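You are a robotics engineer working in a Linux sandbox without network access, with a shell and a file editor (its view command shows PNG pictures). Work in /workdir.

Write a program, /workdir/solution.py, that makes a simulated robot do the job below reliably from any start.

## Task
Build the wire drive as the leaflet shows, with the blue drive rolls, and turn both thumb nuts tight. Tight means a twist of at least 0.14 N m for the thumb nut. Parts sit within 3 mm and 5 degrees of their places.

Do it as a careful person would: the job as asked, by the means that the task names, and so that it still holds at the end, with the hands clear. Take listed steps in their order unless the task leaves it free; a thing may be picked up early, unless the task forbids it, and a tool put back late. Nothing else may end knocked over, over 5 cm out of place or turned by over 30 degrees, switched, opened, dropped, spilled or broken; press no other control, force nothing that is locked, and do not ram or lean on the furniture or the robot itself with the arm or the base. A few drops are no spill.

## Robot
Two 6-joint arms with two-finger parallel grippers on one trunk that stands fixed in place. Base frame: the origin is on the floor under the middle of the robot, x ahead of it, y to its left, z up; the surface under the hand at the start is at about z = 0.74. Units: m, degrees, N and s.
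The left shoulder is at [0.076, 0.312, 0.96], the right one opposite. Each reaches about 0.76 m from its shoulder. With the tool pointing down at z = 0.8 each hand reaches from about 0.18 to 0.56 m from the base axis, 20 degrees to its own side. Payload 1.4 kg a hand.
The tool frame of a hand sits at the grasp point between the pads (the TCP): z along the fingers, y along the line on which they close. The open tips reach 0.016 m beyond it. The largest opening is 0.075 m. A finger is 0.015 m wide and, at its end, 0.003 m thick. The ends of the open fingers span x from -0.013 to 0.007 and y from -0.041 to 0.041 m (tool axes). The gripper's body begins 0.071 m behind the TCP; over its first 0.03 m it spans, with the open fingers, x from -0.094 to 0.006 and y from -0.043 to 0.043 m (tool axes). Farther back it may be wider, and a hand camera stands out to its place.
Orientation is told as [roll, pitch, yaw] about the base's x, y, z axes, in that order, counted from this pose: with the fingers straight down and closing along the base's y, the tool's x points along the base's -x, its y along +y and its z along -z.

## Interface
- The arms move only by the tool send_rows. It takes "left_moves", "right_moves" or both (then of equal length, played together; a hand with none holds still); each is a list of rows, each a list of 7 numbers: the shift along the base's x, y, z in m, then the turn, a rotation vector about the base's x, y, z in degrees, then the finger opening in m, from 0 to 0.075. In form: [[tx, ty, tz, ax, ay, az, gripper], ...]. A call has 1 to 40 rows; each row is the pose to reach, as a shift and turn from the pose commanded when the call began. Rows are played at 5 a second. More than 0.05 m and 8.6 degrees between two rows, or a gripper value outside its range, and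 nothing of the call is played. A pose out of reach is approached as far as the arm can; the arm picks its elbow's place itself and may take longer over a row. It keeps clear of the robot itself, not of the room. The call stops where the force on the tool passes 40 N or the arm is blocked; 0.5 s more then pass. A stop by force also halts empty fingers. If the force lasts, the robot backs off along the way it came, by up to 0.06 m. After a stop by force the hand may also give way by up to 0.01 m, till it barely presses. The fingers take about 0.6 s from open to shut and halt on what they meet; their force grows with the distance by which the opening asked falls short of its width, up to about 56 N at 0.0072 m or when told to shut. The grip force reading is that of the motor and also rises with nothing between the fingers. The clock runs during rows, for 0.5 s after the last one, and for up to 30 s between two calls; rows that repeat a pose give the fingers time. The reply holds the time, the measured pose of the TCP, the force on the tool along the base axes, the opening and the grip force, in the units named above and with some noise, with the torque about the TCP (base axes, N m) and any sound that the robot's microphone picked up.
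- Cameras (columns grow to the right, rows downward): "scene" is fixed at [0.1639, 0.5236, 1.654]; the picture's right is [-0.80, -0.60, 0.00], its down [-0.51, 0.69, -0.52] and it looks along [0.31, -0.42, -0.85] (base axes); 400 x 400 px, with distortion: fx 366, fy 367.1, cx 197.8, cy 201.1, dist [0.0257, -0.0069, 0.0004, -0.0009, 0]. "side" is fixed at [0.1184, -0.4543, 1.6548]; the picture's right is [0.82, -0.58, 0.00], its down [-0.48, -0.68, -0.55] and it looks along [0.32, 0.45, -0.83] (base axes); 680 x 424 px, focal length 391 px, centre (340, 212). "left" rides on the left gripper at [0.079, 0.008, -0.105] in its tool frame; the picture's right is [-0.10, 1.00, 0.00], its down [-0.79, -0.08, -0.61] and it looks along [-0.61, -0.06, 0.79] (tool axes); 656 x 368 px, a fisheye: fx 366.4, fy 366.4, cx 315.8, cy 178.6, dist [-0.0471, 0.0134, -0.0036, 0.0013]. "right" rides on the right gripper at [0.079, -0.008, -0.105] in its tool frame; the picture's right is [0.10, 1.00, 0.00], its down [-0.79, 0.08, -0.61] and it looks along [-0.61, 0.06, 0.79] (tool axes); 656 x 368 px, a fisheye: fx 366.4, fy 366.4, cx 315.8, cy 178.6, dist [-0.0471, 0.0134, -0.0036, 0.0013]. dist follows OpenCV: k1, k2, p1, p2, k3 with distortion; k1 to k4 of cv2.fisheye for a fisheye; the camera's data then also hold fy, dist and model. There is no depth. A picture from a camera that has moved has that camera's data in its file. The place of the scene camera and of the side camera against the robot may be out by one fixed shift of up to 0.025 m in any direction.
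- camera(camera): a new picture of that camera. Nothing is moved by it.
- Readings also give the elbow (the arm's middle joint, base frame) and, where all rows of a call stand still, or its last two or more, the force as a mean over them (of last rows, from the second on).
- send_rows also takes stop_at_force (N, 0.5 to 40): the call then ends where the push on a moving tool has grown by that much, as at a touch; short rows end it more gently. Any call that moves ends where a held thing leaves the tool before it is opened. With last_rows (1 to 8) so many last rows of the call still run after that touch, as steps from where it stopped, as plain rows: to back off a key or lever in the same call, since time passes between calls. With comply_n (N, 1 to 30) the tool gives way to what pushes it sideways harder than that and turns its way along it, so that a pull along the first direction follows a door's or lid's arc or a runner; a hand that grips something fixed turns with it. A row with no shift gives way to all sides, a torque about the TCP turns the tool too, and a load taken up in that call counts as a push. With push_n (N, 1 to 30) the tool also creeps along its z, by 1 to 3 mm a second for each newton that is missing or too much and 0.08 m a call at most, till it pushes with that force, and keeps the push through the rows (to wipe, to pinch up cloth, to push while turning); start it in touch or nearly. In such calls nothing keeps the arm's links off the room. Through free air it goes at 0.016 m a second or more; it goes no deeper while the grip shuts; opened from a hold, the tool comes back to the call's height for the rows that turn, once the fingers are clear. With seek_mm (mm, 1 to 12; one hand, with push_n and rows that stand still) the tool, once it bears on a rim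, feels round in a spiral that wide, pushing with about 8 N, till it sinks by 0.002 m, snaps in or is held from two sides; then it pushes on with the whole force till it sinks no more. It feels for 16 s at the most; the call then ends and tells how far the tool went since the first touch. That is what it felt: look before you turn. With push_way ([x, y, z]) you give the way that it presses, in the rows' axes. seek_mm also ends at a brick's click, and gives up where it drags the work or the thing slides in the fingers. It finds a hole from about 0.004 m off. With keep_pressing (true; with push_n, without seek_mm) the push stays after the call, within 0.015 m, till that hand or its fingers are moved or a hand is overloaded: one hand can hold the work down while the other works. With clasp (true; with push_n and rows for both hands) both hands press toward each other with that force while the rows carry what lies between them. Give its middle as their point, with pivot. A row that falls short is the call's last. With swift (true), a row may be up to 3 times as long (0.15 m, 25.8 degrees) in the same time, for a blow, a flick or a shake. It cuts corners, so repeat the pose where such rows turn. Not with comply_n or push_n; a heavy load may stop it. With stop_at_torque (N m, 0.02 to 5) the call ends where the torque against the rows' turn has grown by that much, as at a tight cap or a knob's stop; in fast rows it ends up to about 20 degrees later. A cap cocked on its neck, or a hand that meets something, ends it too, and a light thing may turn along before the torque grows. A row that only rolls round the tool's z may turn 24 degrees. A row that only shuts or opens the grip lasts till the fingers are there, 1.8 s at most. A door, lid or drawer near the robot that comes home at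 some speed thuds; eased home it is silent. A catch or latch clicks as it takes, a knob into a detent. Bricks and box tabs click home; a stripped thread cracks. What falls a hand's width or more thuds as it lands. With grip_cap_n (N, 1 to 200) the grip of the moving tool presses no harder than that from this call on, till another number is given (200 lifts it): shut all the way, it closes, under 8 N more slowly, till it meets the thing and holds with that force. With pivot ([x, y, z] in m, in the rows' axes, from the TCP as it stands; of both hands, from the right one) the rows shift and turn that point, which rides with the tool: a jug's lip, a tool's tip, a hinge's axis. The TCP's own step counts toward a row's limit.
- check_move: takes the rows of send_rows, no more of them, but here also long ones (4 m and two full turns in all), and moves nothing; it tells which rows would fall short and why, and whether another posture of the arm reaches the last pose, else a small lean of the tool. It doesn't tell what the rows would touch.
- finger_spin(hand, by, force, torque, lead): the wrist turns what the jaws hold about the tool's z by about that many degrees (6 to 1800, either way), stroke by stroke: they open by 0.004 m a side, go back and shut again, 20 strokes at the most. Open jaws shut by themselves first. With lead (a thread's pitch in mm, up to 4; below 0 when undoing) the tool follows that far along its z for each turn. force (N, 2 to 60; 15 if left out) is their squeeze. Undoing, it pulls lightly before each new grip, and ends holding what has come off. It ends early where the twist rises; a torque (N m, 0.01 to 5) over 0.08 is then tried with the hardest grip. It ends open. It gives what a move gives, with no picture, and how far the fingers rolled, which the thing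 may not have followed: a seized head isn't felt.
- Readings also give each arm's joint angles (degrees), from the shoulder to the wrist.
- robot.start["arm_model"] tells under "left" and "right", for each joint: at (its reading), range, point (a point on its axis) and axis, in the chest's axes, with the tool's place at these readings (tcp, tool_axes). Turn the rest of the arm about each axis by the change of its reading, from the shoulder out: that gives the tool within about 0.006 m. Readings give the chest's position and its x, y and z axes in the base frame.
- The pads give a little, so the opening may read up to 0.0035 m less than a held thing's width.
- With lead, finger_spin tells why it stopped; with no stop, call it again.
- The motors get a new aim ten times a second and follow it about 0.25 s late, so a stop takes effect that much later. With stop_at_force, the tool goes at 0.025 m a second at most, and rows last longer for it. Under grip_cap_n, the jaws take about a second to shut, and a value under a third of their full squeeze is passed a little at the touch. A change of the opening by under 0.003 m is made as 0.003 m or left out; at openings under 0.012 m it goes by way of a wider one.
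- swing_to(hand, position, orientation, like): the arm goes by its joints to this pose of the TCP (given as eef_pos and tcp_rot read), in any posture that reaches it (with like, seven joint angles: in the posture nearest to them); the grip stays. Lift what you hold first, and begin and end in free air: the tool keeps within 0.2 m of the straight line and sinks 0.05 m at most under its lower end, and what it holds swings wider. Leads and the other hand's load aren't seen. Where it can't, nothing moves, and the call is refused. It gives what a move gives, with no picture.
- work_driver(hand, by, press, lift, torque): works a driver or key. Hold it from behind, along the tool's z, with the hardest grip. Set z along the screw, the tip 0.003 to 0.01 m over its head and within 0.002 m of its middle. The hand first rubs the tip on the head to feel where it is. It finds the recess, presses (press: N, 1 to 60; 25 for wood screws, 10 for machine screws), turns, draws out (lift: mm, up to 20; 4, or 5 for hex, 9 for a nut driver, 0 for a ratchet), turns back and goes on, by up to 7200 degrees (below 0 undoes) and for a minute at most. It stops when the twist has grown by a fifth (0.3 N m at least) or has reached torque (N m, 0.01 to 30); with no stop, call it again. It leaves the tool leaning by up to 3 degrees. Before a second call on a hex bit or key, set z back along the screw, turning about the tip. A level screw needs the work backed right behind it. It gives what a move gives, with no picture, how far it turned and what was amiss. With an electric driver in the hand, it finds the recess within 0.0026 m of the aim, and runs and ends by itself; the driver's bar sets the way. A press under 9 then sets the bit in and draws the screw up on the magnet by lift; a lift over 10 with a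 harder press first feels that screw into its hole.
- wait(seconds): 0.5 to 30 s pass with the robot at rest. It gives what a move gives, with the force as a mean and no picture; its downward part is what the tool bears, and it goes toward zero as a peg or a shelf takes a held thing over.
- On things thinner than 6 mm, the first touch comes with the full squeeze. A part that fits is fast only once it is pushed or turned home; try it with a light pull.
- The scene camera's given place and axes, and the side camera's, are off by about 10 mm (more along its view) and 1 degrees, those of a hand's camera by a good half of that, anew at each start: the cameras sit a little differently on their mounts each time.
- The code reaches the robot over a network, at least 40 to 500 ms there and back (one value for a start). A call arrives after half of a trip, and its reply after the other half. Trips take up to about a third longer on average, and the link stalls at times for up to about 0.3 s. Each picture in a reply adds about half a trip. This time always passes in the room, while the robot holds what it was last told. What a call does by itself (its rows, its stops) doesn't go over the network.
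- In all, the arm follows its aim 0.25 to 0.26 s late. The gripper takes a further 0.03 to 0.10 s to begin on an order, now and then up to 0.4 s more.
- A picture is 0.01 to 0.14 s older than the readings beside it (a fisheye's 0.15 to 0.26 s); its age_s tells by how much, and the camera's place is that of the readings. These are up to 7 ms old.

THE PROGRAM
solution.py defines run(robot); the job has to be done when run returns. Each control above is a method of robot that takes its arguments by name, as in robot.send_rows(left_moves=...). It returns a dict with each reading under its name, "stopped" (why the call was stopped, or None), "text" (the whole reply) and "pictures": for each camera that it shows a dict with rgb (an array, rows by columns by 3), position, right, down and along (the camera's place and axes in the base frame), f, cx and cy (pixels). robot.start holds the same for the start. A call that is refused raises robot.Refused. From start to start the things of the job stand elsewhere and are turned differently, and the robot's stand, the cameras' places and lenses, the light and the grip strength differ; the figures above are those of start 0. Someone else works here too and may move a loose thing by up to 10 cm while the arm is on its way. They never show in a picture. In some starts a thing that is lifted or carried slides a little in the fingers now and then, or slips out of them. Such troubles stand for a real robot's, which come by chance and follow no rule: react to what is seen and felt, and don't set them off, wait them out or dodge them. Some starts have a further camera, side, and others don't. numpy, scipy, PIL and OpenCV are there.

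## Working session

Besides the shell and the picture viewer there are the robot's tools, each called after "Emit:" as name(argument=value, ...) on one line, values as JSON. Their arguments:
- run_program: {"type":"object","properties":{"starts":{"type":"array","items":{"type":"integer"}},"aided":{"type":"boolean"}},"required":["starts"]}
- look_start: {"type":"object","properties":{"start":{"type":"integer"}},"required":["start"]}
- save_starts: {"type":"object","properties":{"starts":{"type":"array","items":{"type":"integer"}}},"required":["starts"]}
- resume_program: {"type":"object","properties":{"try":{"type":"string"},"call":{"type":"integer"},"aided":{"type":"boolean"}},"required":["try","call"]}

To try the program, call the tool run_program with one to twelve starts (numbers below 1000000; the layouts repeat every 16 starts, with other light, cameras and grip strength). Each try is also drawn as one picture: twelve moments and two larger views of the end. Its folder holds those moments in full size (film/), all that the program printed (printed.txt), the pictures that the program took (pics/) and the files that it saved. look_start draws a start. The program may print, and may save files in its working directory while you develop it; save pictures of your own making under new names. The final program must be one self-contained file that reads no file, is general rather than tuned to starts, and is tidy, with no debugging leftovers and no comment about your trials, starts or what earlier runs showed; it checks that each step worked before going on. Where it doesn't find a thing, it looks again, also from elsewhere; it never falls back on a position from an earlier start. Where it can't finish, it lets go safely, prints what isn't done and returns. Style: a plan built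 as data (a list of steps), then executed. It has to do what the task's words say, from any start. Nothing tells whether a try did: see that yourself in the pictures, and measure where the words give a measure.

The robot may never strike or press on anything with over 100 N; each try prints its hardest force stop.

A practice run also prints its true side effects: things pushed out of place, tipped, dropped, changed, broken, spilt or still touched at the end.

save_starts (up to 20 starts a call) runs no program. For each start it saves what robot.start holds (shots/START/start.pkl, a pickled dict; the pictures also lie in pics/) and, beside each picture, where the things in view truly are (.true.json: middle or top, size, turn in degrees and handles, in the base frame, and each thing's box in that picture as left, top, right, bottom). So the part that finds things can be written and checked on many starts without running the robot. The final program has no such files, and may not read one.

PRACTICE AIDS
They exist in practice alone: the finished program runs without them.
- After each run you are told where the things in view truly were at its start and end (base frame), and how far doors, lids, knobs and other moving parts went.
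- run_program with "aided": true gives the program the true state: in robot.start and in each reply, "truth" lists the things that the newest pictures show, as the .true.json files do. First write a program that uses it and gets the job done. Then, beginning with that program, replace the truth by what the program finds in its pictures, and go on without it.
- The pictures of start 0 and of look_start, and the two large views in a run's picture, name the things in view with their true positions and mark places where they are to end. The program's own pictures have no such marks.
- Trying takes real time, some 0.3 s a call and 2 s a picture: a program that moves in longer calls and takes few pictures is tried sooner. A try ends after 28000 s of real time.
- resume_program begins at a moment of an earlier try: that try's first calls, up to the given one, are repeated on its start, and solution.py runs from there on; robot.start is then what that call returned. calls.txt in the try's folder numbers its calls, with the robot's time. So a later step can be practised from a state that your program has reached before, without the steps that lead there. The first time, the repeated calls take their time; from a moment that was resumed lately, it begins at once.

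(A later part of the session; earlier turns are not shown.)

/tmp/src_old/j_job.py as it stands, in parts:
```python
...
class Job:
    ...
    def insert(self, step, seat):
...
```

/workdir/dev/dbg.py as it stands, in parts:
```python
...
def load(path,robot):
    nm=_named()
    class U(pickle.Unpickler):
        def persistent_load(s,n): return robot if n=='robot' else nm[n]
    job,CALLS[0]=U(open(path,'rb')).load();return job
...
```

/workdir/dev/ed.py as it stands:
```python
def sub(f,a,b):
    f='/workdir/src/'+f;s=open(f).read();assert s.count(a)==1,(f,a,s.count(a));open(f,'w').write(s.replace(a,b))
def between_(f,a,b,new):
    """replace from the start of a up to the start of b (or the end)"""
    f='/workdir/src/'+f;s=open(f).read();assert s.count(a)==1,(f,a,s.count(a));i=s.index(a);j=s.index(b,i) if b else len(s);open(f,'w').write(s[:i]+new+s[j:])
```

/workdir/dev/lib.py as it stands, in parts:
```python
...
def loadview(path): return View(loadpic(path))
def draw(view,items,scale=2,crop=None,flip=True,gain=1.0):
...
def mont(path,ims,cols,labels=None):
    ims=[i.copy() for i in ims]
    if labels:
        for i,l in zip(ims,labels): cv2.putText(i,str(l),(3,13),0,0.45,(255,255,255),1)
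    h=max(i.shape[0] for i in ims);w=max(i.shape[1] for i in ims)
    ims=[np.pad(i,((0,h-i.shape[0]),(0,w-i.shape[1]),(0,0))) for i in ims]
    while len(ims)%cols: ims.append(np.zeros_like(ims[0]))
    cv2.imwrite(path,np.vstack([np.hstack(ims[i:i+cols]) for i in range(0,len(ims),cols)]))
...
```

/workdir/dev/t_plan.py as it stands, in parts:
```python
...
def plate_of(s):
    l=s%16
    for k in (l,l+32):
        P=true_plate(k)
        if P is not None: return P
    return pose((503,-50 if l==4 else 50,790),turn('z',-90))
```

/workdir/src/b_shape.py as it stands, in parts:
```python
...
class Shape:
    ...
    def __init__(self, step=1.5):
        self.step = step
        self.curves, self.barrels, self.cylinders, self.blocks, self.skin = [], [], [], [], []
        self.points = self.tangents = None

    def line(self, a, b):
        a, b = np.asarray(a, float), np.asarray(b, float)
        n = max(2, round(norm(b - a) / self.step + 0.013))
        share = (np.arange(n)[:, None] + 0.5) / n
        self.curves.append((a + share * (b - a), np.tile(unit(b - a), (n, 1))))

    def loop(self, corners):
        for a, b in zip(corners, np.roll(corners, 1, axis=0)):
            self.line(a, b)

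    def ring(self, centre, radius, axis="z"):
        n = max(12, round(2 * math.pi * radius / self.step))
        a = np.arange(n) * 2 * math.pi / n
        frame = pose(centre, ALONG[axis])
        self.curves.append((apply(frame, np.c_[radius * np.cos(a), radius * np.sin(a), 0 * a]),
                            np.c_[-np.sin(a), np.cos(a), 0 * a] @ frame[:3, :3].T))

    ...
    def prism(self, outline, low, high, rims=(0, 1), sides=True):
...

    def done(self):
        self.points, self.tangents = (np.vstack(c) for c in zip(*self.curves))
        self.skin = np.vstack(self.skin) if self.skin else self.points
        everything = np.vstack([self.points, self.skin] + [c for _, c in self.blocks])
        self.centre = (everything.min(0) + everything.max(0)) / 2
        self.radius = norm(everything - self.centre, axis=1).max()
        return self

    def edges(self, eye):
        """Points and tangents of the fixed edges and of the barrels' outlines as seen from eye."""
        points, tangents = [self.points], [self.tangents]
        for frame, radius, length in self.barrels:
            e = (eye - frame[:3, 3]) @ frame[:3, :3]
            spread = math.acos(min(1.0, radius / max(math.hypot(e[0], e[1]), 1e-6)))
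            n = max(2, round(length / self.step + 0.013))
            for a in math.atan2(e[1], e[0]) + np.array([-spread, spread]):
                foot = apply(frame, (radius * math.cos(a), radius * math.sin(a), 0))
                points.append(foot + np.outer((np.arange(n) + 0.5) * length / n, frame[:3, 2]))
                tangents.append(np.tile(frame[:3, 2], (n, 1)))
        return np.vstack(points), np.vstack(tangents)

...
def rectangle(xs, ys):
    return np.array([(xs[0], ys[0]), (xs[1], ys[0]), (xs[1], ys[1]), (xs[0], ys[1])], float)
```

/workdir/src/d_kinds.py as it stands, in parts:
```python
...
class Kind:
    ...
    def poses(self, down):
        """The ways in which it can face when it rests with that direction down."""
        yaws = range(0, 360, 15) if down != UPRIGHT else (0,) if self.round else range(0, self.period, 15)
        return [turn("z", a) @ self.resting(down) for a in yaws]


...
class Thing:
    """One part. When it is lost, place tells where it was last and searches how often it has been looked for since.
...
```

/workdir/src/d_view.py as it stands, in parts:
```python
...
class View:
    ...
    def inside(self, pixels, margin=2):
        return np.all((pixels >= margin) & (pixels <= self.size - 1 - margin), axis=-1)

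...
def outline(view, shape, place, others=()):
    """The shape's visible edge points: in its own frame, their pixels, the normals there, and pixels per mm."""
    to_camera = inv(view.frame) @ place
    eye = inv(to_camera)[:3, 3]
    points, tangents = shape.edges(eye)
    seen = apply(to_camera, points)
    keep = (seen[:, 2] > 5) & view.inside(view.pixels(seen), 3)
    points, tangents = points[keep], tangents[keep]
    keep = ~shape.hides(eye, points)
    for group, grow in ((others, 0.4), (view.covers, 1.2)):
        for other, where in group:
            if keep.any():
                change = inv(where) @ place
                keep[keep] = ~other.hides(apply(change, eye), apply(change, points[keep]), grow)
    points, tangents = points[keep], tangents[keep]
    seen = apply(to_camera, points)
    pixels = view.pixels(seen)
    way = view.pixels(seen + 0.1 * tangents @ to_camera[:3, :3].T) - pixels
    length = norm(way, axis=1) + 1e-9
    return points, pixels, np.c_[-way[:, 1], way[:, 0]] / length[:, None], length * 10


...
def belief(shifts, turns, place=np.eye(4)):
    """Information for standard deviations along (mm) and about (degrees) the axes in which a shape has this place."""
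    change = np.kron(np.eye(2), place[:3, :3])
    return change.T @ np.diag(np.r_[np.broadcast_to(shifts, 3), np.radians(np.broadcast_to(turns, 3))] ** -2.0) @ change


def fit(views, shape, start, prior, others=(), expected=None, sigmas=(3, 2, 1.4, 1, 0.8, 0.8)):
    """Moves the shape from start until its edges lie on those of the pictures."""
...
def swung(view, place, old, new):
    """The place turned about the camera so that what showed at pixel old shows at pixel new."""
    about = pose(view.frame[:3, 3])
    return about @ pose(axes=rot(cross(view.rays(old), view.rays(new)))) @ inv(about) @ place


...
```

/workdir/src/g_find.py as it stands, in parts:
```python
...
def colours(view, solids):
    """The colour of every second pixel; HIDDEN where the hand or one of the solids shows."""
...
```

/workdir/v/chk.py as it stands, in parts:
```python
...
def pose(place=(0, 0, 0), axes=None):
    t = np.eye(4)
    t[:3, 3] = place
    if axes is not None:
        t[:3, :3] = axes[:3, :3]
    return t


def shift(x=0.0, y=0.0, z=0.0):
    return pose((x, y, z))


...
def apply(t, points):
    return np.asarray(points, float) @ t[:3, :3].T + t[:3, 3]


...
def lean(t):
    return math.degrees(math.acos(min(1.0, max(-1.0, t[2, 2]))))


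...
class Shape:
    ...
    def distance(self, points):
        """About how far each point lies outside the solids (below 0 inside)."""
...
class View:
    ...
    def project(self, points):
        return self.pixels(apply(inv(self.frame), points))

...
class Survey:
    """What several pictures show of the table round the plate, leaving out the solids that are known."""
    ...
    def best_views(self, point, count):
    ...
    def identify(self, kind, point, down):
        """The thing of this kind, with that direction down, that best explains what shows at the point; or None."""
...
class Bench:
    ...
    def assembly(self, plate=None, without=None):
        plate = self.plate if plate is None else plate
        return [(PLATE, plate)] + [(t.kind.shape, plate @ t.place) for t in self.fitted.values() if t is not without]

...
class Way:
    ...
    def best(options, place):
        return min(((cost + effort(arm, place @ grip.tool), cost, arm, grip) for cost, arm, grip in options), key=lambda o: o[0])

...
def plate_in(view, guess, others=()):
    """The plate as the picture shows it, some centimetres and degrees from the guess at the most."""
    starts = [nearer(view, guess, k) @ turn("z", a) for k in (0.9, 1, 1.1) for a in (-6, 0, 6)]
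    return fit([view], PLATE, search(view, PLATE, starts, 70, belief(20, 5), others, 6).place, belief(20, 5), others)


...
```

```bash
cd /workdir; sed -n '/^ *236/,/^ *238/p' runs/053_start248/calls.txt | cut -c1-600 | head; tail -3 runs/053_start248/calls.txt | cut -c1-400; cat dev/t_way.py | head -40; cat dev/t_way2.py; cat src/k_plan.py
```

```text
236 612.5 s send_rows
237 613.8 s send_rows
238 615.1 s send_rows
244 622.6 s send_rows
245 624.5 s send_rows
246 625.6 s send_rows
from t_plan import *
def leaflet_of(s):
    for k in (s%16,s%16+32):
        for f in glob.glob(f'/workdir/shots/{k}/pics/*.true.json'):
            for t in json.load(open(f))['things']:
                if t['name']=='leaflet':
                    T=pose(np.array(t['centre'])*1000,turn('z',t['yaw']))@shift(0,-96+7,0);T[2,3]=740;return T
def things_of(s):
    out={}
    for k in (s%16,s%16+32):
        for t in truth_of(k): out.setdefault(tuple(t.place[:2,3].round()),t)
    P=plate_of(s)
    for t in out.values():
        if t.kind in(BLUE_ROLL,YELLOW_ROLL): t.kind=YELLOW_ROLL if min(norm(apply(P,(x,y,-50))-t.place[:3,3]) for x,y in ((265,-40),(190,35)))<3 else BLUE_ROLL
    return list(out.values())
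def bench_of(s):
    d=startpkl(s);B=Bench([Arm(None,n,d) for n in ('left','right')]);B.plate=plate_of(s);B.loose=things_of(s);B.leaflet=leaflet_of(s)
    B.bare=apply(B.plate,[(x,y,TABLE) for x in range(-280,281,40) for y in range(-160,161,40)]);return B
if __name__=='__main__':
  for s in map(int,sys.argv[1:]):
    B=bench_of(s);t0=time.time();out=[]
    for st in PLAN:
        if st.action=='tighten': continue
        k=st.kind;o=''
        for relay in (True,False):
            w=best_way(B,[t for t in B.loose if t.kind is k],B.plate@st.seat@turn('z',st.swing),relay)
            if w is None: o+='NONE';break
            o+='%s%d:%.0f>%.0f(%.1f) '%(w.arm.side[0],w.grip.tilt,w.arm.angles(w.thing.place@w.grip.tool)[2],w.arm.angles(w.end@w.grip.tool)[2],w.cost)
            if w.final: B.loose.remove(w.thing);break
            w.thing.place=w.end
        B.fitted[st.label]=Thing(k,st.seat);out.append(''.join(x[0] for x in st.label.split()).upper()+' '+o)
    print(s,'%.0fs'%(time.time()-t0),'| '.join(out))
from t_way import *
def plan(s,w):
    B=bench_of(s);t0=time.time();out=[]
    for a in B.arms: a.set_errors(USUAL_ERRORS+ERROR_SPREADS[:,3]*w/3)
    for st in PLAN[:15]:
        if st.action=='tighten':
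            wr=min((Wrench(a,B.plate@st.seat,t) for a in B.arms for t in (16,24)),key=lambda w:w.cost);out.append('W %s%d'%(wr.arm.side[0],wr.sweep));continue
        k=st.kind;o=''
        for relay in (True,False):
            for gap in (PICKING_GAP,TIGHT_GAP):
                if x:=best_way(B,[t for t in B.loose if t.kind is k],B.plate@st.seat@turn('z',st.swing),relay,gap): break
            if x is None: o+='NONE';break
            b=lambda p:x.arm.chain.bend(x.arm.angles(p@x.grip.tool))
            o+='%s%d:%.0f>%.0f(%.1f) '%(x.arm.side[0],x.grip.tilt,b(x.thing.place),b(x.end),x.cost)
            if x.final: B.loose.remove(x.thing);break
            x.thing.place=x.end
        B.fitted[st.label]=Thing(k,st.seat);out.append(''.join(x[0] for x in st.label.split()).upper()+' '+o)
    print(s,w,'%.0fs'%(time.time()-t0),'| '.join(out),flush=True)
if __name__=='__main__':
    w=float(sys.argv[1])
    for s in map(int,sys.argv[2:]): plan(s,w)


# ---------------------------------------------------------------- the plan, in the leaflet's order

class Seat:
    """Where a part sits on the plate, and how high over that it first meets its pin or pocket.

    A part with a swing goes on turned by that many degrees and is then swung shut. A tensioner locks an arm.
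    """

    def __init__(self, kind, place, entry, swing=0.0, locks=None):
        self.kind, self.place, self.entry, self.swing, self.locks = kind, place, entry, swing, locks


SEATS = {
    "small gear": Seat(SMALL_GEAR, shift(*SMALL_PIN, 0), 14.5),
    "left large gear": Seat(LARGE_GEAR, shift(*STUDS[0], 0), 28.1),
    "right large gear": Seat(LARGE_GEAR, shift(*STUDS[1], 0), 28.1),
    "left blue roll": Seat(BLUE_ROLL, shift(*STUDS[0], 8.3), 11.7),
    "right blue roll": Seat(BLUE_ROLL, shift(*STUDS[1], 8.3), 11.7),
    "left thumb nut": Seat(NUT, shift(*STUDS[0], 20.3), 7.8),
    "right thumb nut": Seat(NUT, shift(*STUDS[1], 20.3), 7.8),
    "middle guide": Seat(MIDDLE_GUIDE, shift(*MIDDLE_POCKET, -6.5), 6.5),
    "inlet guide": Seat(INLET_GUIDE, shift(*INLET_POCKET, -6.5), 6.5),
    "left pressure arm": Seat(LEFT_ARM, shift(*ARM_PINS[0], 0), 28.9, swing=-5.0),
    "right pressure arm": Seat(RIGHT_ARM, shift(*ARM_PINS[1], 0), 28.9, swing=5.0),
    "left tensioner": Seat(TENSIONER, shift(*SIDE_PINS[0], 0), 21.0, locks="left pressure arm"),
    "right tensioner": Seat(TENSIONER, shift(*SIDE_PINS[1], 0), 21.0, locks="right pressure arm"),
}


class Step:
    """One of the job's actions, done with the part of this label."""

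    def __init__(self, action, label):
        seat = SEATS[label]
        self.action, self.label = action, label
        self.kind, self.seat, self.entry, self.swing, self.locks = seat.kind, seat.place, seat.entry, seat.swing, seat.locks


PLAN = [
    Step("fit", "small gear"),
    Step("fit", "left large gear"),
    Step("fit", "right large gear"),
    Step("fit", "left blue roll"),
    Step("fit", "right blue roll"),
    Step("start", "left thumb nut"),
    Step("tighten", "left thumb nut"),
    Step("start", "right thumb nut"),
    Step("tighten", "right thumb nut"),
    Step("fit", "middle guide"),
    Step("fit", "inlet guide"),
    Step("fit", "left pressure arm"),
    Step("fit", "right pressure arm"),
    Step("fit", "left tensioner"),
    Step("fit", "right tensioner"),
    Step("review", "left pressure arm"),
    Step("review", "left tensioner"),
    Step("review", "right pressure arm"),
    Step("review", "right tensioner"),
]
```

```bash
cd /workdir/dev; cat > t_drop.py <<'E'
from lib import *
import __main__
for n in ('View',): setattr(__main__,n,globals()[n])
def drops():
    for f in sorted(glob.glob('/workdir/runs/053_start*/drop*.pkl')):
        name,plate,last,vs=pickle.load(open(f,'rb'));yield f.split('start')[1].replace('/drop','_')[:-4],next(k for k in KINDS if k.name==name),plate,last,vs
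if __name__=='__main__':
    ims=[];ls=[]
    for tag,k,plate,last,vs in drops():
        v=vs[0];c=v.project(plate[:3,3]);ims.append(cv2.getRectSubPix(v.rgb[:,:,::-1].copy(),(380,280),tuple(map(float,c)))[::-1,::-1]);ls.append(tag+' '+k.name)
    mont('../v/a.png',ims,5,ls)
E
python3 t_drop.py; sed -n '/def plate_shape/,/^$/p' ../src/c_parts.py; sed -n 1,16p ../src/c_parts.py
```

```text
def plate_shape():
    s = Shape(2.0)
    s.box((-87.9, 87.9), (-57.9, 61.9), (-11.4, 0))
    s.cylinder((*SMALL_PIN, 0), 3.9, 14.5)
    for side, stud, arm_pin, side_pin in zip((-1, 1), STUDS, ARM_PINS, SIDE_PINS):
        s.ring((side * 79.9, -49.7, 0), 3.85)
        s.cylinder((*stud, 0), 4.95, 20)
        s.cylinder((*stud, 20), 3.65, 8.1, rims=(1,))
        s.cylinder((*arm_pin, 0), 3.9, 28.9)
        s.cylinder((*side_pin, 0), 2.9, 21)
    for (x, y), (a, b) in ((MIDDLE_POCKET, (12.4, 7.35)), (INLET_POCKET, (10.3, 8.35))):
        s.loop(np.c_[rectangle((x - a, x + a), (y - b, y + b)), np.zeros(4)])
    s.box((60.1, 77.4), (-7.45, 7.45), (0, 21.8))
    s.cylinder((77.4, 0, 14.4), 5.25, 32.1, "x")
    s.cylinder((48, 0, 14.4), 2.1, 12.1, "x")
    s.cylinder((0, 43, -28.8), 16.4, 78.2, "y", rims=(1,))
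    s.box((-36.8, 36.8), (-47.6, 43), (-44.7, -11.4), rims=(), sides=False)
    s.box((-69.9, 69.9), (-57.5, 60), (TABLE, -44.7), rims=(1,), sides=False)
    s.box((-98, 98), (-11, 11), (TABLE, -42), rims=(), sides=False)
    return s.done()



# ---------------------------------------------------------------- the wire drive
# The plate's frame: x along the wire from inlet to outlet, y towards the motor, z up from its top face.
# A part's frame has its origin in its foot, under its bore where it has one, and lies like the plate's when fitted.

TABLE = -50.0
STUD_TOP = 28.1
SMALL_PIN = (0.0, -33.5)
STUDS = ((-31.0, -20.2), (31.0, -20.2))
ARM_PINS = ((-14.0, 46.2), (14.0, 46.2))
SIDE_PINS = ((-69.9, 19.2), (69.9, 19.2))
MIDDLE_POCKET, INLET_POCKET = (0.0, 0.0), (-68.9, 0.0)


def plate_shape():
```

View /workdir/v/a.png

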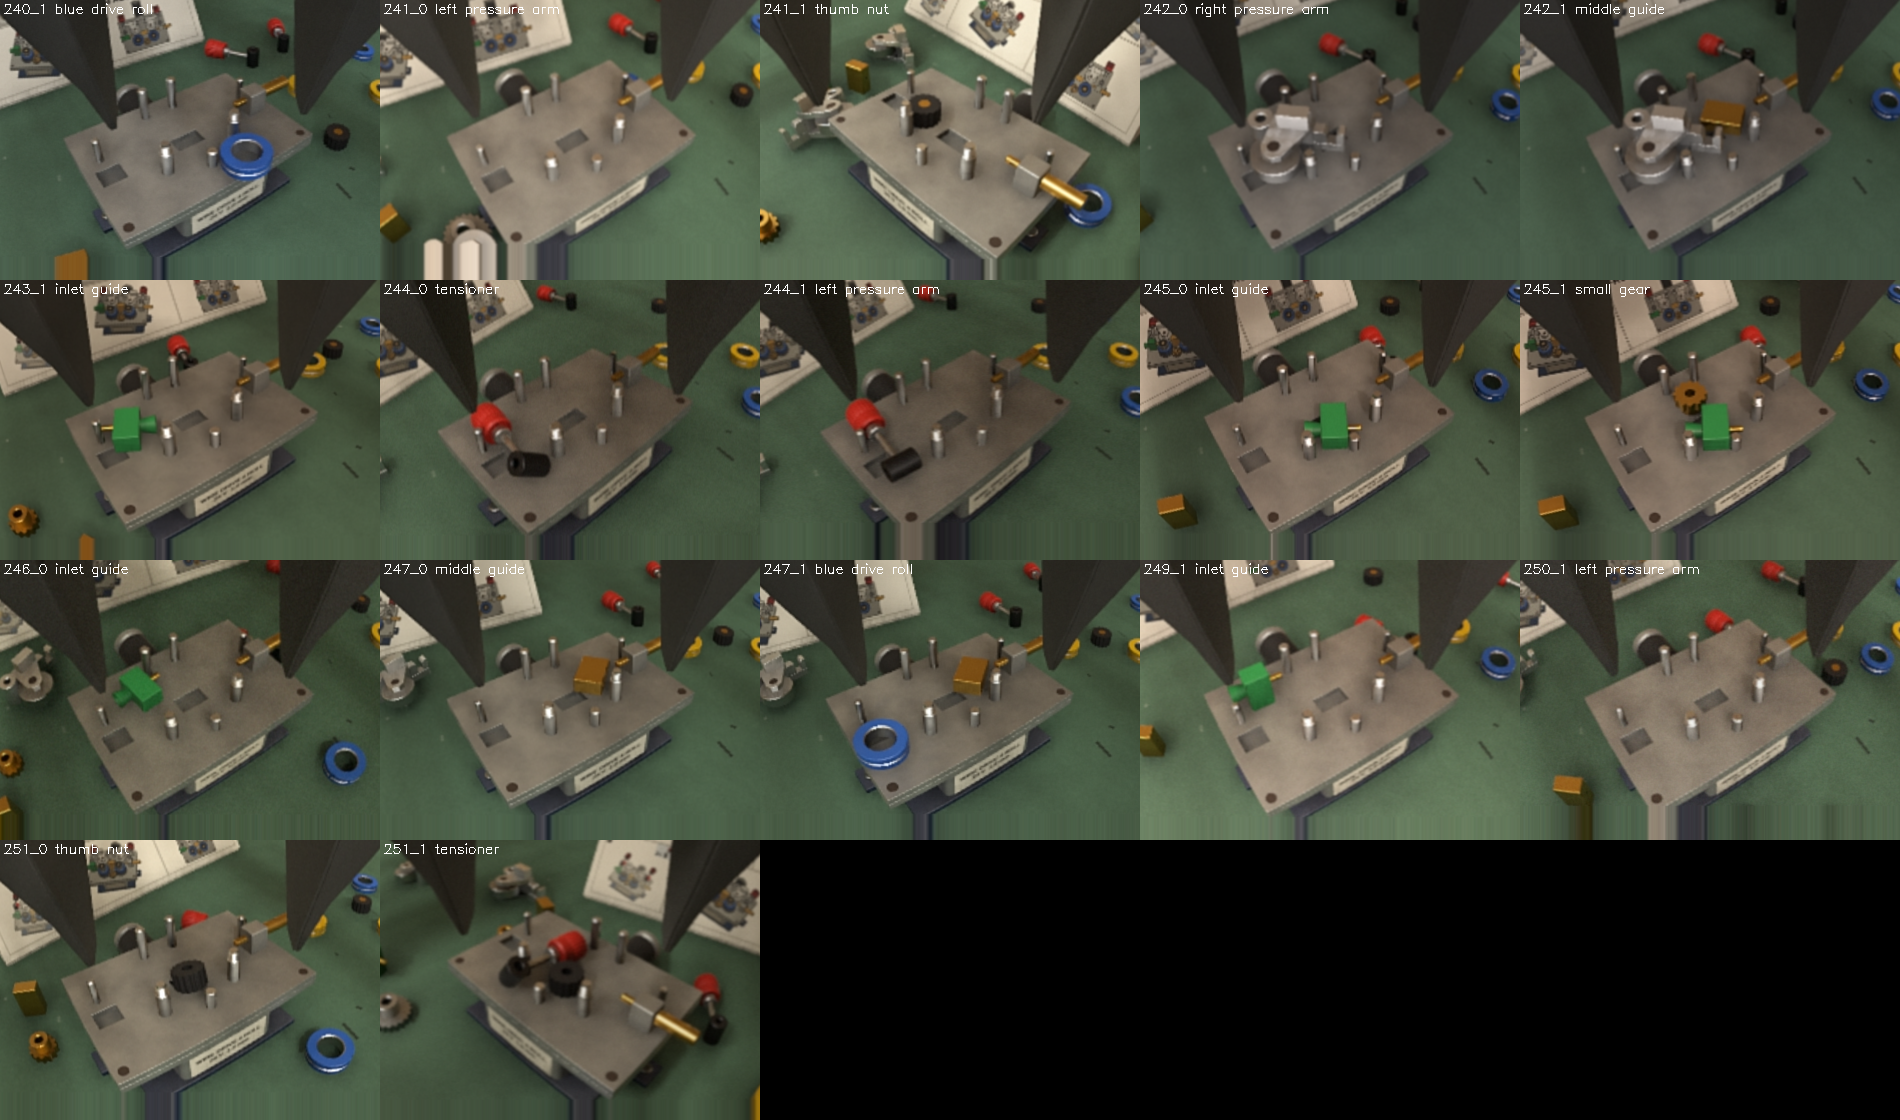

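```bash
cd /workdir; cp -r src bak/src_7; cat dev/ed.py; cat > /tmp/e1.py <<'E'
import sys;sys.path.insert(0,'/workdir/dev')
from ed import *
between_('d_view.py','def best_slides(','def swung(','''def slide_scores(view, shape, place, others, r):
    """How well the edges match when the shape's picture slides by up to r double pixels; and the middle of that picture."""
    _, pixels, normals, scale = outline(view, shape, place, others)
    total = np.zeros((2 * r + 1, 2 * r + 1), np.float32)
    if len(pixels) < 8:
        return total, None
    pick = slice(None, None, max(1, len(pixels) // 300))
    pixels, normals, scale = pixels[pick], normals[pick], np.minimum(scale[pick] * shape.step, 5.0)
    maps = np.pad(view.maps, ((0, 0), (r, r + 1), (r, r + 1)))
    way = np.round(np.arctan2(normals[:, 1], normals[:, 0]) * 8 / math.pi).astype(int) % 8
    for k, (u, v), weight in zip(way, np.round((pixels - 0.5) / 2).astype(int), scale / scale.sum()):
        total += maps[k, v:v + 2 * r + 1, u:u + 2 * r + 1] * np.float32(weight)
    return total, pixels.mean(0)


def best_slides(view, shape, place, others, reach, count=3):
    """The slides of the shape's picture, within reach pixels, at which its edges match best."""
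    r = int(reach / 2) + 1
    total, middle = slide_scores(view, shape, place, others, r)
    if middle is None:
        return []
    rows, columns = np.nonzero(total >= cv2.dilate(total, np.ones((5, 5), np.uint8)))
    order = np.argsort(-total[rows, columns])[:count]
    return [(total[rows[i], columns[i]], middle, middle + 2.0 * np.array([columns[i] - r, rows[i] - r])) for i in order]


''')
E
python3 /tmp/e1.py; grep -n "def swung" -B3 -A2 src/d_view.py
cat >> src/g_find.py <<'E'


def stray_on(assembly, views, kind):
    """The thing of this kind that best explains what the pictures show on the plate or on its fitted parts."""
    shape, plate = kind.shape, assembly[0][1]
    slides = np.mgrid[-30:31:2, -30:31:2, 0:25:4].reshape(3, -1, 7).transpose(1, 2, 0) @ plate[:3, :3].T
    worths = [kind.worth[colours(view, ())] for view in views]

    def look_up(table, pixels):
        return cv2.remap(table, pixels.astype(np.float32), None, cv2.INTER_LINEAR)

    def start_from(place):
        middle, total = apply(place, shape.centre), 0
        for view, worth in zip(views, worths):
            pixels = view.project(middle + slides)
            total += look_up(slide_scores(view, shape, place, (), 45)[0], (pixels - view.project(middle)) / 2 + 45)
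        return total.max(), pose(slides.reshape(-1, 3)[total.argmax()]) @ place

    def overlap(place):
        return np.mean(np.min([other.distance(apply(inv(where) @ place, shape.skin)) for other, where in assembly], axis=0) < -2)

    def thing_from(start):
        found = fit(views, shape, start, belief(5, 12), assembly, sigmas=(3, 2, 1.4, 1))
        fill = np.mean([look_up(worth, view.project(apply(found.place, shape.skin))[None] / 2) for view, worth in zip(views, worths)])
        LOG("stray", found, fill, overlap(found.place))
        return Thing(kind, found.place, found.score + 0.3 * (fill - 0.65) - overlap(found.place))

    starts = [start_from(plate @ shift(x, y) @ place) for x in (-60, 0, 60) for y in (-28, 32)
              for down in (UPRIGHT, *FALLS[kind]) for place in kind.poses(down)]
    starts = [start for _, start in sorted(starts, key=lambda s: -s[0]) if overlap(start) < 0.15]
    return max(map(thing_from, starts[:20]), key=lambda thing: thing.score, default=None)
E
cat > dev/t_stray.py <<'E'
from t_drop import *
import lib as L
REC=[]
L.LOG=lambda tag,f,fill,ov:REC.append((f.score,fill,ov,f.length,f.place))
ims=[];ls=[];part=int(sys.argv[1])
for n,(tag,k,plate,last,vs) in enumerate(drops()):
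    if n%2!=part: continue
    t0=time.time();REC.clear()
    for v in vs: v.frame=plate@inv(fit([v],PLATE,plate,belief(1.5,0.3)).place)@v.frame
    th=stray_on([(PLATE,plate)],vs,k);r=next(r for r in REC if r[4] is th.place)
    print(tag,k.name,'%.0fs score %.2f edge %.2f fill %.2f ov %.2f len %.0f rank %d'%(time.time()-t0,th.score,*r[:4],[x is r for x in REC].index(True)),th.middle.round(),'down',-th.place[2,:3],flush=True)
    for v in vs[:1]: ims.append(draw(v,[(k.shape,th.place),(PLATE,plate)],2,(170,130)));ls.append(tag)
mont('../v/p%d.png'%part,ims,5,ls)
E
cd dev; (python3 t_stray.py 0 > ../v/s0.txt 2>&1 &) ; python3 t_stray.py 1; sleep 5; cat ../v/s0.txt
```

```text
def sub(f,a,b):
    f='/workdir/src/'+f;s=open(f).read();assert s.count(a)==1,(f,a,s.count(a));open(f,'w').write(s.replace(a,b))
def between_(f,a,b,new):
    """replace from the start of a up to the start of b (or the end)"""
    f='/workdir/src/'+f;s=open(f).read();assert s.count(a)==1,(f,a,s.count(a));i=s.index(a);j=s.index(b,i) if b else len(s);open(f,'w').write(s[:i]+new+s[j:])
186-    return [(total[rows[i], columns[i]], middle, middle + 2.0 * np.array([columns[i] - r, rows[i] - r])) for i in order]
187-
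188-
189:def swung(view, place, old, new):
190-    """The place turned about the camera so that what showed at pixel old shows at pixel new."""
191-    about = pose(view.frame[:3, 3])
241_0 left pressure arm 38s score 0.16 edge 0.15 fill 0.70 ov 0.00 len 2325 rank 0 [508.  92. 822.] down [ 0.02 -0.37  0.93]
242_0 right pressure arm 31s score 0.60 edge 0.51 fill 0.96 ov 0.00 len 3957 rank 1 [500.  85. 810.] down [ 0.  0. -1.]
243_1 inlet guide 19s score 0.57 edge 0.59 fill 0.56 ov 0.00 len 1290 rank 0 [514.  97. 798.] down [ 0. -1.  0.]
244_1 left pressure arm 29s score 0.17 edge 0.13 fill 0.80 ov 0.00 len 3289 rank 14 [506. -55. 817.] down [-0.02  0.03 -1.  ]
245_1 small gear 7s score 0.39 edge 0.41 fill 0.58 ov 0.00 len 451 rank 10 [524.  57. 807.] down [-0.01 -0.04  1.  ]
247_0 middle guide 8s score 0.53 edge 0.62 fill 0.36 ov 0.00 len 694 rank 3 [514.  20. 798.] down [-0.01  1.   -0.  ]
249_1 inlet guide 18s score 0.52 edge 0.57 fill 0.50 ov 0.00 len 1143 rank 0 [533.  97. 806.] down [-0.01 -0.02 -1.  ]
251_0 thumb nut 4s score 0.69 edge 0.62 fill 0.95 ov 0.02 len 888 rank 0 [501.  50. 799.] down [ 0.01  0.3  -0.95]
240_1 blue drive roll 7s score 0.76 edge 0.70 fill 0.83 ov 0.00 len 2164 rank 0 [458.  30. 796.] down [-0. -0. -1.]
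241_1 thumb nut 5s score 0.81 edge 0.77 fill 0.80 ov 0.00 len 715 rank 0 [505.  87. 798.] down [ 0.01  0.01 -1.  ]
242_1 middle guide 9s score 0.43 edge 0.55 fill 0.26 ov 0.00 len 713 rank 0 [509.  29. 795.] down [ 0.03  1.   -0.  ]
244_0 tensioner 13s score 0.28 edge 0.28 fill 0.66 ov 0.01 len 1894 rank 10 [510.   5. 802.] down [ 0.14 -0.03 -0.99]
245_0 inlet guide 22s score 0.56 edge 0.59 fill 0.55 ov 0.00 len 1041 rank 5 [492.  55. 798.] down [ 0.   -1.    0.01]
246_0 inlet guide 17s score 0.49 edge 0.53 fill 0.53 ov 0.00 len 1085 rank 9 [532.  82. 798.] down [-0.    1.   -0.01]
247_1 blue drive roll 5s score 0.78 edge 0.75 fill 0.77 ov 0.00 len 2140 rank 0 [490. 117. 797.] down [ 0.   -0.01 -1.  ]
250_1 left pressure arm 40s score 0.15 edge 0.15 fill 0.69 ov 0.00 len 3360 rank 7 [533.  73. 822.] down [-0.05  0.03 -1.  ]
251_1 tensioner 11s score 0.32 edge 0.31 fill 0.68 ov 0.00 len 1800 rank 1 [498.  71. 803.] down [ 0.33  0.02 -0.94]
```

```bash
cd /workdir; python3 -c "
import cv2,numpy as np
cv2.imwrite('v/a.png',np.vstack([cv2.imread('v/p%d.png'%i) for i in (0,1)]))"
```

```text
(no output)
```

View /workdir/v/a.png

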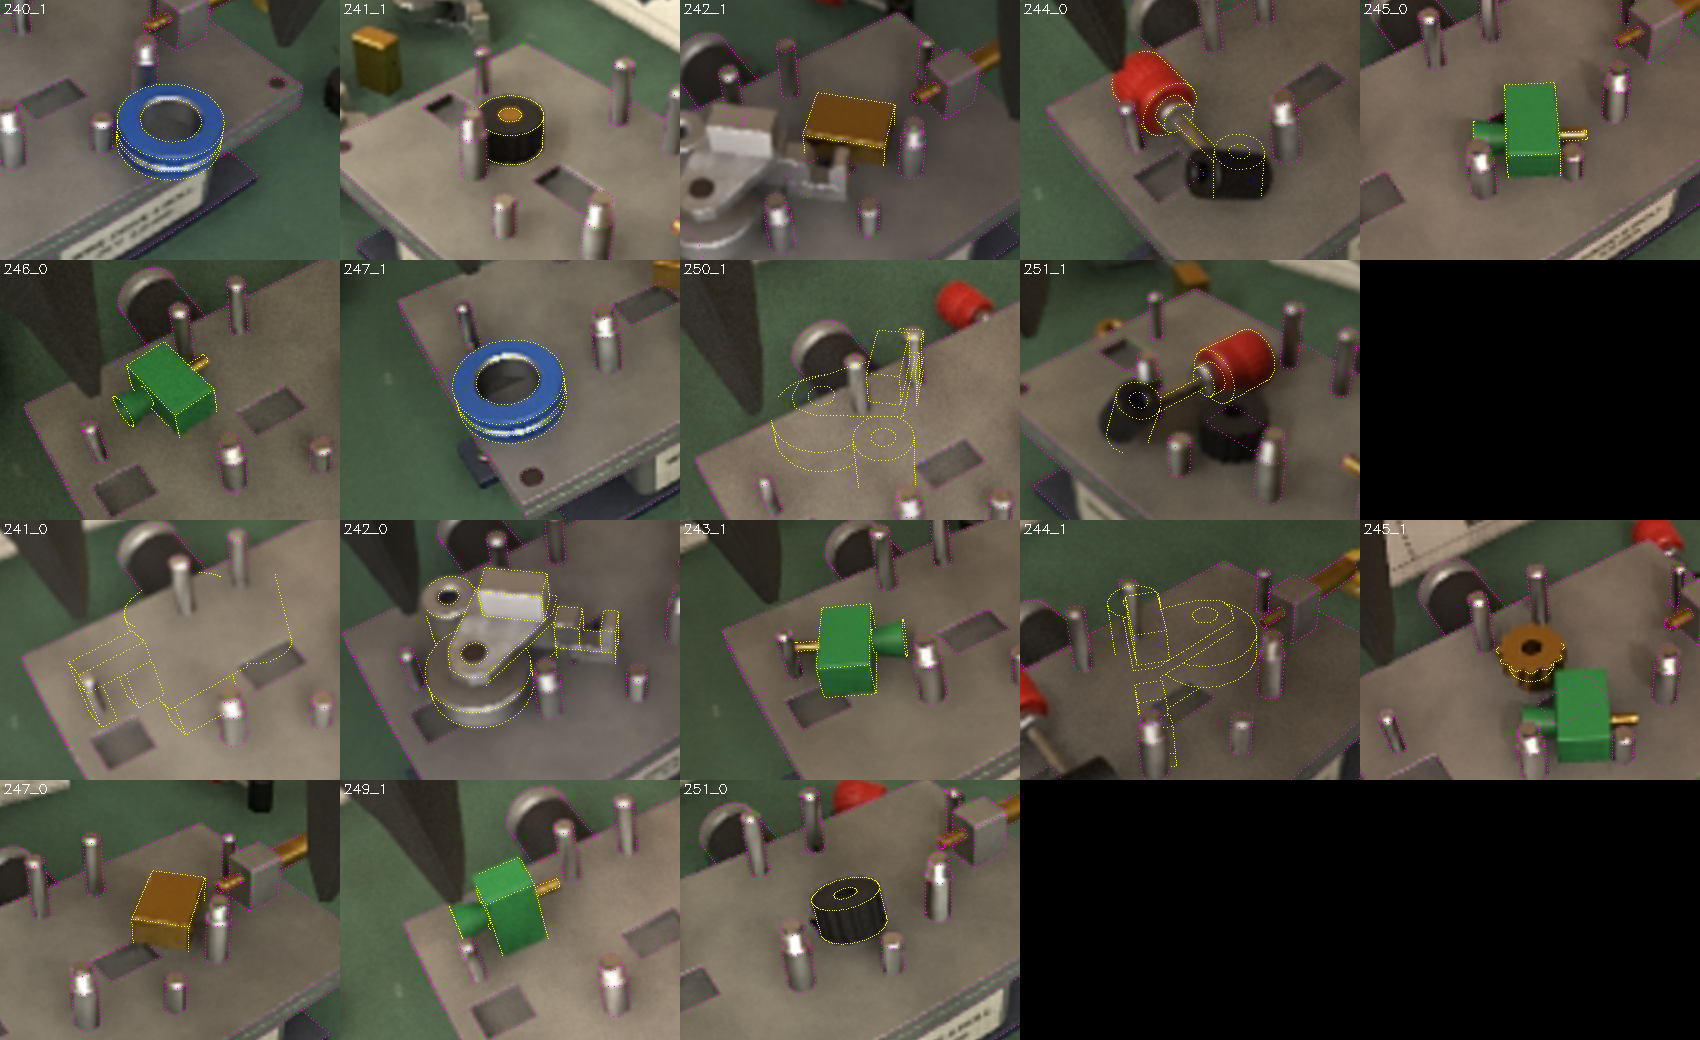

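```bash
cd /workdir; sed -n '/def gear_shape/,$p' src/c_parts.py
```

```text
def gear_shape(teeth, tip, root, hub, bore, height):
    s = Shape(0.9)
    a = (np.arange(teeth)[:, None] + (-0.39, -0.12, 0.12, 0.39)).ravel() * 2 * math.pi / teeth
    r = np.tile((root, tip, tip, root), teeth)
    s.loop(np.c_[r * np.cos(a), r * np.sin(a), np.full(len(a), 8.3)])
    s.cylinder((0, 0, 0), root + 0.5, 8.2, rims=(), sides=False)
    s.cylinder((0, 0, 8.3), hub, height - 8.3, rims=(1,))
    s.ring((0, 0, height), bore)
    return s.done()


def roll_shape():
    s = Shape(1.2)
    s.cylinder((0, 0, 0.3), 19.95, 11.3)
    s.ring((0, 0, 11.6), 11.35)
    for z in (4.85, 7.15):
        s.ring((0, 0, z), 19.95)
    return s.done()


def nut_shape():
    s = Shape(0.9)
    s.cylinder((0, 0, 0.3), 13.1, 14.5)
    s.ring((0, 0, 14.8), 4.5)
    return s.done()


def middle_guide_shape():
    s = Shape(1.2)
    s.box((-11.85, 11.85), (-6.87, 6.87), (0.2, 33.8))
    return s.done()


def inlet_guide_shape():
    s = Shape(1.2)
    s.box((-9.78, 9.78), (-7.72, 7.72), (0.1, 33.9))
    s.cylinder((9.78, 0, 20.8), 1.7, 10.9, "x", rims=(1,))
    s.cylinder((-22, 0, 20.8), 4.5, 12.2, "x", rims=(1,), sides=False)
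    s.cylinder((-22, 0, 20.8), 7.25, 3, "x", rims=(0,), sides=False)
    return s.done()


def arm_shape(side):
    """A pressure arm whose fork points to that side."""
    s = Shape(1.2)
    flip = np.array([side, 1])
    cheek = np.array([(10.2, 5.4), (6.6, -25.9), (9.4, -34.1), (14.6, -36.7), (22.4, -36.0), (42.2, -3.4), (42.2, 5.4)])
    s.cylinder((0, 0, 0), 10.6, 27.4, rims=(1,))
    s.ring((0, 0, 27.4), 4.2)
    s.prism(rectangle((15.9, 39.6), (-8.1, 3.7)) * flip, 27.9, 42)
    s.cylinder((side * 16.7, -26, 8.2), 20, 11)
    s.ring((side * 16.7, -26, 27.9), 4.9)
    s.prism(cheek * flip, 22.5, 27.9, rims=(1,), sides=False)
    s.prism(cheek * flip, 0, 4.7, rims=(), sides=False)
    for z in (4.7, 22.5):
        s.line((*cheek[4] * flip, z), (*cheek[5] * flip, z))
    s.prism(rectangle((10.2, 42.2), (-4.5, 5.4)) * flip, 0, 22.5, rims=(), sides=False)
    s.prism(rectangle((42.2, 66), (-4.5, 5.6)) * flip, 0, 7.4)
    for prong in ((42.2, 51.9), (60.2, 66)):
        s.prism(rectangle(prong, (-4.5, 5.6)) * flip, 7.4, 21.3, rims=(1,))
    return s.done()


def tensioner_shape():
    s = Shape(1.2)
    s.cylinder((0, 0, 0.3), 8.1, 23.3)
    s.ring((0, 0, 23.6), 3.35)
    s.cylinder((0, 7, 12), 2.2, 28, "y", rims=())
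    s.cylinder((0, 35, 12), 6.3, 5.5, "y")
    s.cylinder((0, 40.5, 12), 11.55, 22.8, "y")
    return s.done()


def leaflet_shape():
    """The sheet leans back from the x axis, on a flat foot."""
    s = Shape(8.0)
    sheet = np.array([(-210, 0, 0), (210, 0, 0), (210, 134, 265), (-210, 134, 265)], float)
    s.loop(sheet)
    s.block(np.vstack([sheet, [(-210, 193, 0), (210, 193, 0)]]))
    return s.done()


def platform_shape():
    """The board that carries the arms, in the base frame."""
    s = Shape(50.0)
    s.box((-75, 172), (-432, 432), (840, 893))
    return s.done()
```

```bash
cd /workdir; cat dev/t_202.py | head -50; cat dev/t_plan.py | head -30; sed -n '/def mount_of/,/^$/p;/def read_pose/,/^$/p' src/*.py; cat runs/053_start249/pics/150_left.json | head -c 700
```

```text
from t_way import *
import lib as L
L.LOG=lambda *a:None
run='/workdir/runs/052_start202/pics/'
B=bench_of(10);P=B.plate
for st in PLAN[:12]:
    if st.action!='tighten': B.loose.remove([t for t in B.loose if t.kind is st.kind][0]);B.fitted[st.label]=Thing(st.kind,st.seat)
th=[t for t in B.loose if t.kind is RIGHT_ARM][0];th.lost=True
vs=[]
for n in ('619','623','627','631','640'):
    v=loadview(run+n+'_left');f=plate_in(v,P,B.assembly()[1:]);print(n,f.score,f.length,offset(P,f.place))
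    v.frame=P@inv(f.place)@v.frame;vs.append(v)
S=Survey(vs,P,B.solids())
res=[]
for down in (None,*FALLS[RIGHT_ARM]):
    t=S.identify(RIGHT_ARM,np.array([624,252,740.]),down)
    if t: print(down,t.score,t.place[:3,3],t.place[2,:3]*-1,t.middle);res.append(t)
t=max(res,key=lambda t:t.score)
f=fit(vs,RIGHT_ARM.shape,t.place,belief(5,8));print(f.score,-f.place[2,:3],apply(f.place,RIGHT_ARM.shape.centre),RIGHT_ARM.levels(f.place))
mont('/workdir/v/a.png',[draw(v,[(RIGHT_ARM.shape,t.place)],3,(140,120)) for v in vs],3)
pickle.dump((t.place,f.place),open('/workdir/v/f202.pkl','wb'))
from lib import *
class R: pass
NAMES={'small gear':SMALL_GEAR,'large gear':LARGE_GEAR,'thumb nut':NUT,'middle wire guide':MIDDLE_GUIDE,'inlet guide':INLET_GUIDE,'left-hand pressure arm':LEFT_ARM,'right-hand pressure arm':RIGHT_ARM,'tensioner':TENSIONER,'drive roll':BLUE_ROLL}
def truth_things(lst):
    out={}
    for t in lst:
        if t['name'] not in NAMES: continue
        k=NAMES[t['name']];s=k.shape.skin;c=(s.min(0)+s.max(0))/2
        if k is TENSIONER: c=np.array([0,29.2,12])
        T=pose(np.array(t['centre'])*1000,turn('z',t['yaw']))@shift(-c[0],-c[1],0);T[2,3]=t['foot_top_z'][0]*1000
        out[(t['name'],tuple(t['centre']))]=Thing(k,T)
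    return list(out.values())
def truth_of(s):
    L=truth_of0(s);R=[t for t in L if t.kind is BLUE_ROLL]
    for a in R:
        for b in R:
            if a is not b and abs(norm(a.place[:3,3]-b.place[:3,3])-106.07)<1.5 and abs(heading(a.place)-heading(b.place))<0.1: a.kind=YELLOW_ROLL
    for a in R:
        if a.kind is BLUE_ROLL and abs(wrap(heading(a.place),45))<0.01: a.kind=YELLOW_ROLL
    return L
def truth_of0(s):
    return truth_things(sum((json.load(open(f))['things'] for f in glob.glob(f'/workdir/shots/{s}/pics/*.true.json')),[]))
SEATS=[(SMALL_GEAR,shift(*SMALL_PIN,0))]+[(k,shift(*p,z)) for k,z in ((LARGE_GEAR,0),(BLUE_ROLL,8.3),(NUT,20.3)) for p in STUDS]+[(MIDDLE_GUIDE,shift(0,0,-6.5)),(INLET_GUIDE,shift(*INLET_POCKET,-6.5)),(LEFT_ARM,shift(*ARM_PINS[0],0)),(RIGHT_ARM,shift(*ARM_PINS[1],0))]+[(TENSIONER,shift(*p,0)) for p in SIDE_PINS]
if __name__=='__main__':
    P=pickle.load(open('dev/plates.pkl','rb'))
    for s in map(int,sys.argv[1:]):
        d=startpkl(s);B=Bench([Arm(None,n,d) for n in ('left','right')]);B.plate=upright(P[s]);B.plate[2,3]=790;B.loose=truth_of(s)
        print('---',s,B.plate[:3,3],heading(B.plate))
        for k,seat in SEATS:
            t0=time.time();best=None
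def read_pose(reply, side):
    roll, pitch, yaw = reply[side + "_tcp_rot"]
    return pose(np.array(reply[side + "_eef_pos"]) * 1000, turn("z", yaw) @ turn("y", pitch) @ turn("x", roll) @ DOWN)

def mount_of(view, tool, opening):
    """The camera's true pose in the tool's frame, from where the fingers show in its picture."""
    view.frame = given = inv(tool) @ view.given
    shape, fits = hand_shape(round(opening)), []
    for depth in (-14, -7, 0, 7, 14):
        place = pose(given[:3, 2] * depth)
        for _, old, new in best_slides(view, shape, place, (), 50, 2):
            start = pose(place[:3, 3] + (view.rays(new) - view.rays(old)) * 110)
            fits.append(fit([view], shape, start, belief(7, 0.35), expected=np.eye(4), sigmas=(4, 3, 2, 1.4, 1, 0.8)))
    return inv(max(fits, key=lambda f: f.score).place) @ given

{"position": [0.2234, 0.3144, 1.03], "right": [0.1633, 0.986, -0.0323], "down": [0.8521, -0.1245, 0.5082], "along": [0.4971, -0.1106, -0.8606], "f": 366.4, "cx": 315.8, "cy": 178.6, "fy": 366.4, "dist": [-0.0471, 0.0134, -0.0036, 0.0013], "model": "fisheye", "age_s": 0.184}
```

```bash
cd /workdir; cat > /tmp/e2.py <<'E'
import sys;sys.path.insert(0,'/workdir/dev')
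from ed import *
sub('b_shape.py','''        self.points = self.tangents = None
''','''        self.points = self.tangents = self.usual = None
''')
sub('b_shape.py','''    def done(self):
''','''    def underside(self):
        """The edges that follow count only while the shape lies on its side or its back."""
        self.usual = sum(len(points) for points, _ in self.curves)

    def done(self):
''')
sub('b_shape.py','''    def edges(self, eye):
        """Points and tangents of the fixed edges and of the barrels' outlines as seen from eye."""
        points, tangents = [self.points], [self.tangents]
''','''    def edges(self, eye, fallen):
        """Points and tangents of the fixed edges and of the barrels' outlines as seen from eye."""
        points, tangents = ([values[:None if fallen else self.usual]] for values in (self.points, self.tangents))
''')
sub('d_view.py','shape.edges(eye)','shape.edges(eye, lean(place) > 45)')
sub('c_parts.py','''    s.ring((0, 0, height), bore)
    return s.done()''','''    s.ring((0, 0, height), bore)
    s.underside()
    s.loop(np.c_[r * np.cos(a), r * np.sin(a), np.full(len(a), -0.1)])
    s.ring((0, 0, -0.1), bore)
    return s.done()''')
sub('c_parts.py','''        s.prism(rectangle(prong, (-4.5, 5.6)) * flip, 7.4, 21.3, rims=(1,))
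''','''        s.prism(rectangle(prong, (-4.5, 5.6)) * flip, 7.4, 21.3, rims=(1,))
    s.underside()
    for a, b in zip(cheek[1:5], cheek[2:6]):
        s.line((*a * flip, 0), (*b * flip, 0))
    for centre, radius in (((0, 0, 0), 10.6), ((0, 0, 0), 4.2), ((side * 16.7, -26, 0), 4.9)):
        s.ring(centre, radius)
''')
E
python3 /tmp/e2.py; cat > dev/t_fallen.py <<'E'
from t_way import *
import lib as L
L.LOG=lambda *a:None
CASES=[('053_start249',SMALL_GEAR,(333,73),149,270),('053_start250',LARGE_GEAR,(337,28),135,156),('053_start243',LEFT_ARM,(190,-14),120,330),('052_start202',RIGHT_ARM,(624,252),615,645),('053_start240',RIGHT_ARM,(271,49),175,200),('053_start241',LEFT_ARM,(242,-36),150,175)]
def views_of(run,xy,lo,hi):
    f='/workdir/v/fv_%s.pkl'%run
    if os.path.exists(f): return pickle.load(open(f,'rb'))
    P=plate_of(int(run.split('start')[1])%16);vs=[]
    for g in sorted(glob.glob(f'/workdir/runs/{run}/pics/*t.json')):
        n=int(os.path.basename(g)[:3])
        if not lo<=n<=hi: continue
        v=loadview(g[:-5]);q=apply(inv(v.frame),(*xy,750))
        if not(q[2]>0 and v.inside(v.pixels(q),25)): continue
        if v.inside(v.project(P[:3,3]),-30):
            r=plate_in(v,P)
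            if r.score>0.3 and r.length>200: v.frame=P@inv(r.place)@v.frame;vs.append(v);continue
        v.lone=True;vs.append(v)
    pickle.dump((P,vs),open(f,'wb'));return P,vs
if __name__=='__main__':
  ims=[];ls=[]
  for run,k,xy,lo,hi in CASES:
    P,vs=views_of(run,xy,lo,hi);good=[v for v in vs if not hasattr(v,'lone')] or vs[-3:]
    print(run,len(vs),len(good));S=Survey(good,P,[(PLATE,P)]);keep=k.shape.usual
    for under in (False,True):
        sh=k.shape;pts,tan=sh.points,sh.tangents
        if not under: sh.points,sh.tangents=pts[:keep],tan[:keep]
        res=[t for d in (UPRIGHT,*FALLS[k]) if (t:=S.identify(k,np.array([*xy,740.]),d))]
        print('  ',under,' '.join('%.2f%s'%(t.score,(-t.place[2,:3]).round(1)) for t in sorted(res,key=lambda t:-t.score)[:4]))
        if res and under:
            t=max(res,key=lambda t:t.score)
            for i in S.best_views(t.middle,2): ims.append(draw(good[i],[(k.shape,t.place)],3,(110,100)));ls.append(run)
        sh.points,sh.tangents=pts,tan
  mont('/workdir/v/a.png',ims,6,ls)
E
cd dev; time python3 t_fallen.py
```

```text
053_start249 9 4
   False 0.29[0. 1. 0.] 0.22[0.  0.9 0.4] 0.08[ 0. -0.  1.] 0.06[ 0. -0. -1.]
   True 0.31[-0.   0.9  0.4] 0.15[0. 1. 0.] 0.06[ 0. -0. -1.] 0.01[0. 0. 1.]
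053_start250 2 2
   False 
   True 
053_start243 13 10
   False 0.27[ 0.  -0.4  0.9] 0.22[-0.7 -0.7  0. ] 0.17[ 0.5 -0.3  0.8] 0.16[-0.  0. -1.]
   True 0.22[-0.7 -0.7  0.1] 0.22[ 0.  -0.4  0.9] 0.16[-0.  0. -1.] 0.14[ 0.5 -0.3  0.8]
052_start202 7 5
   False 0.51[-0.5 -0.4  0.8] 0.24[-0.  -0.4  0.9] 0.13[-1.  -0.2 -0. ] 0.10[ 0.7 -0.7  0. ]
   True 0.49[-0.5 -0.4  0.8] 0.21[ 0.  -0.4  0.9] 0.13[-1.  -0.2 -0. ] 0.09[ 0.7 -0.7  0. ]
053_start240 2 1
   False 0.41[-0.5 -0.3  0.8] 0.10[ 0.7 -0.7  0. ] 0.09[ 0. -0. -1.] 0.09[-1.  -0.3  0. ]
   True 0.42[-0.5 -0.3  0.8] 0.09[ 0. -0. -1.] 0.09[-0.  -0.5  0.9] 0.08[ 0.7 -0.7  0. ]
053_start241 3 1
   False 0.56[-0.  -0.5  0.9] 0.22[-0. -0. -1.] 0.14[-0.8 -0.7 -0. ] 0.11[-0.1  1.   0. ]
   True 0.61[-0.  -0.5  0.9] 0.22[-0. -0. -1.] 0.12[ 0.5 -0.3  0.8] 0.12[-0.7 -0.7 -0. ]
real	0m44.256s
user	0m44.357s
sys	0m0.320s
```

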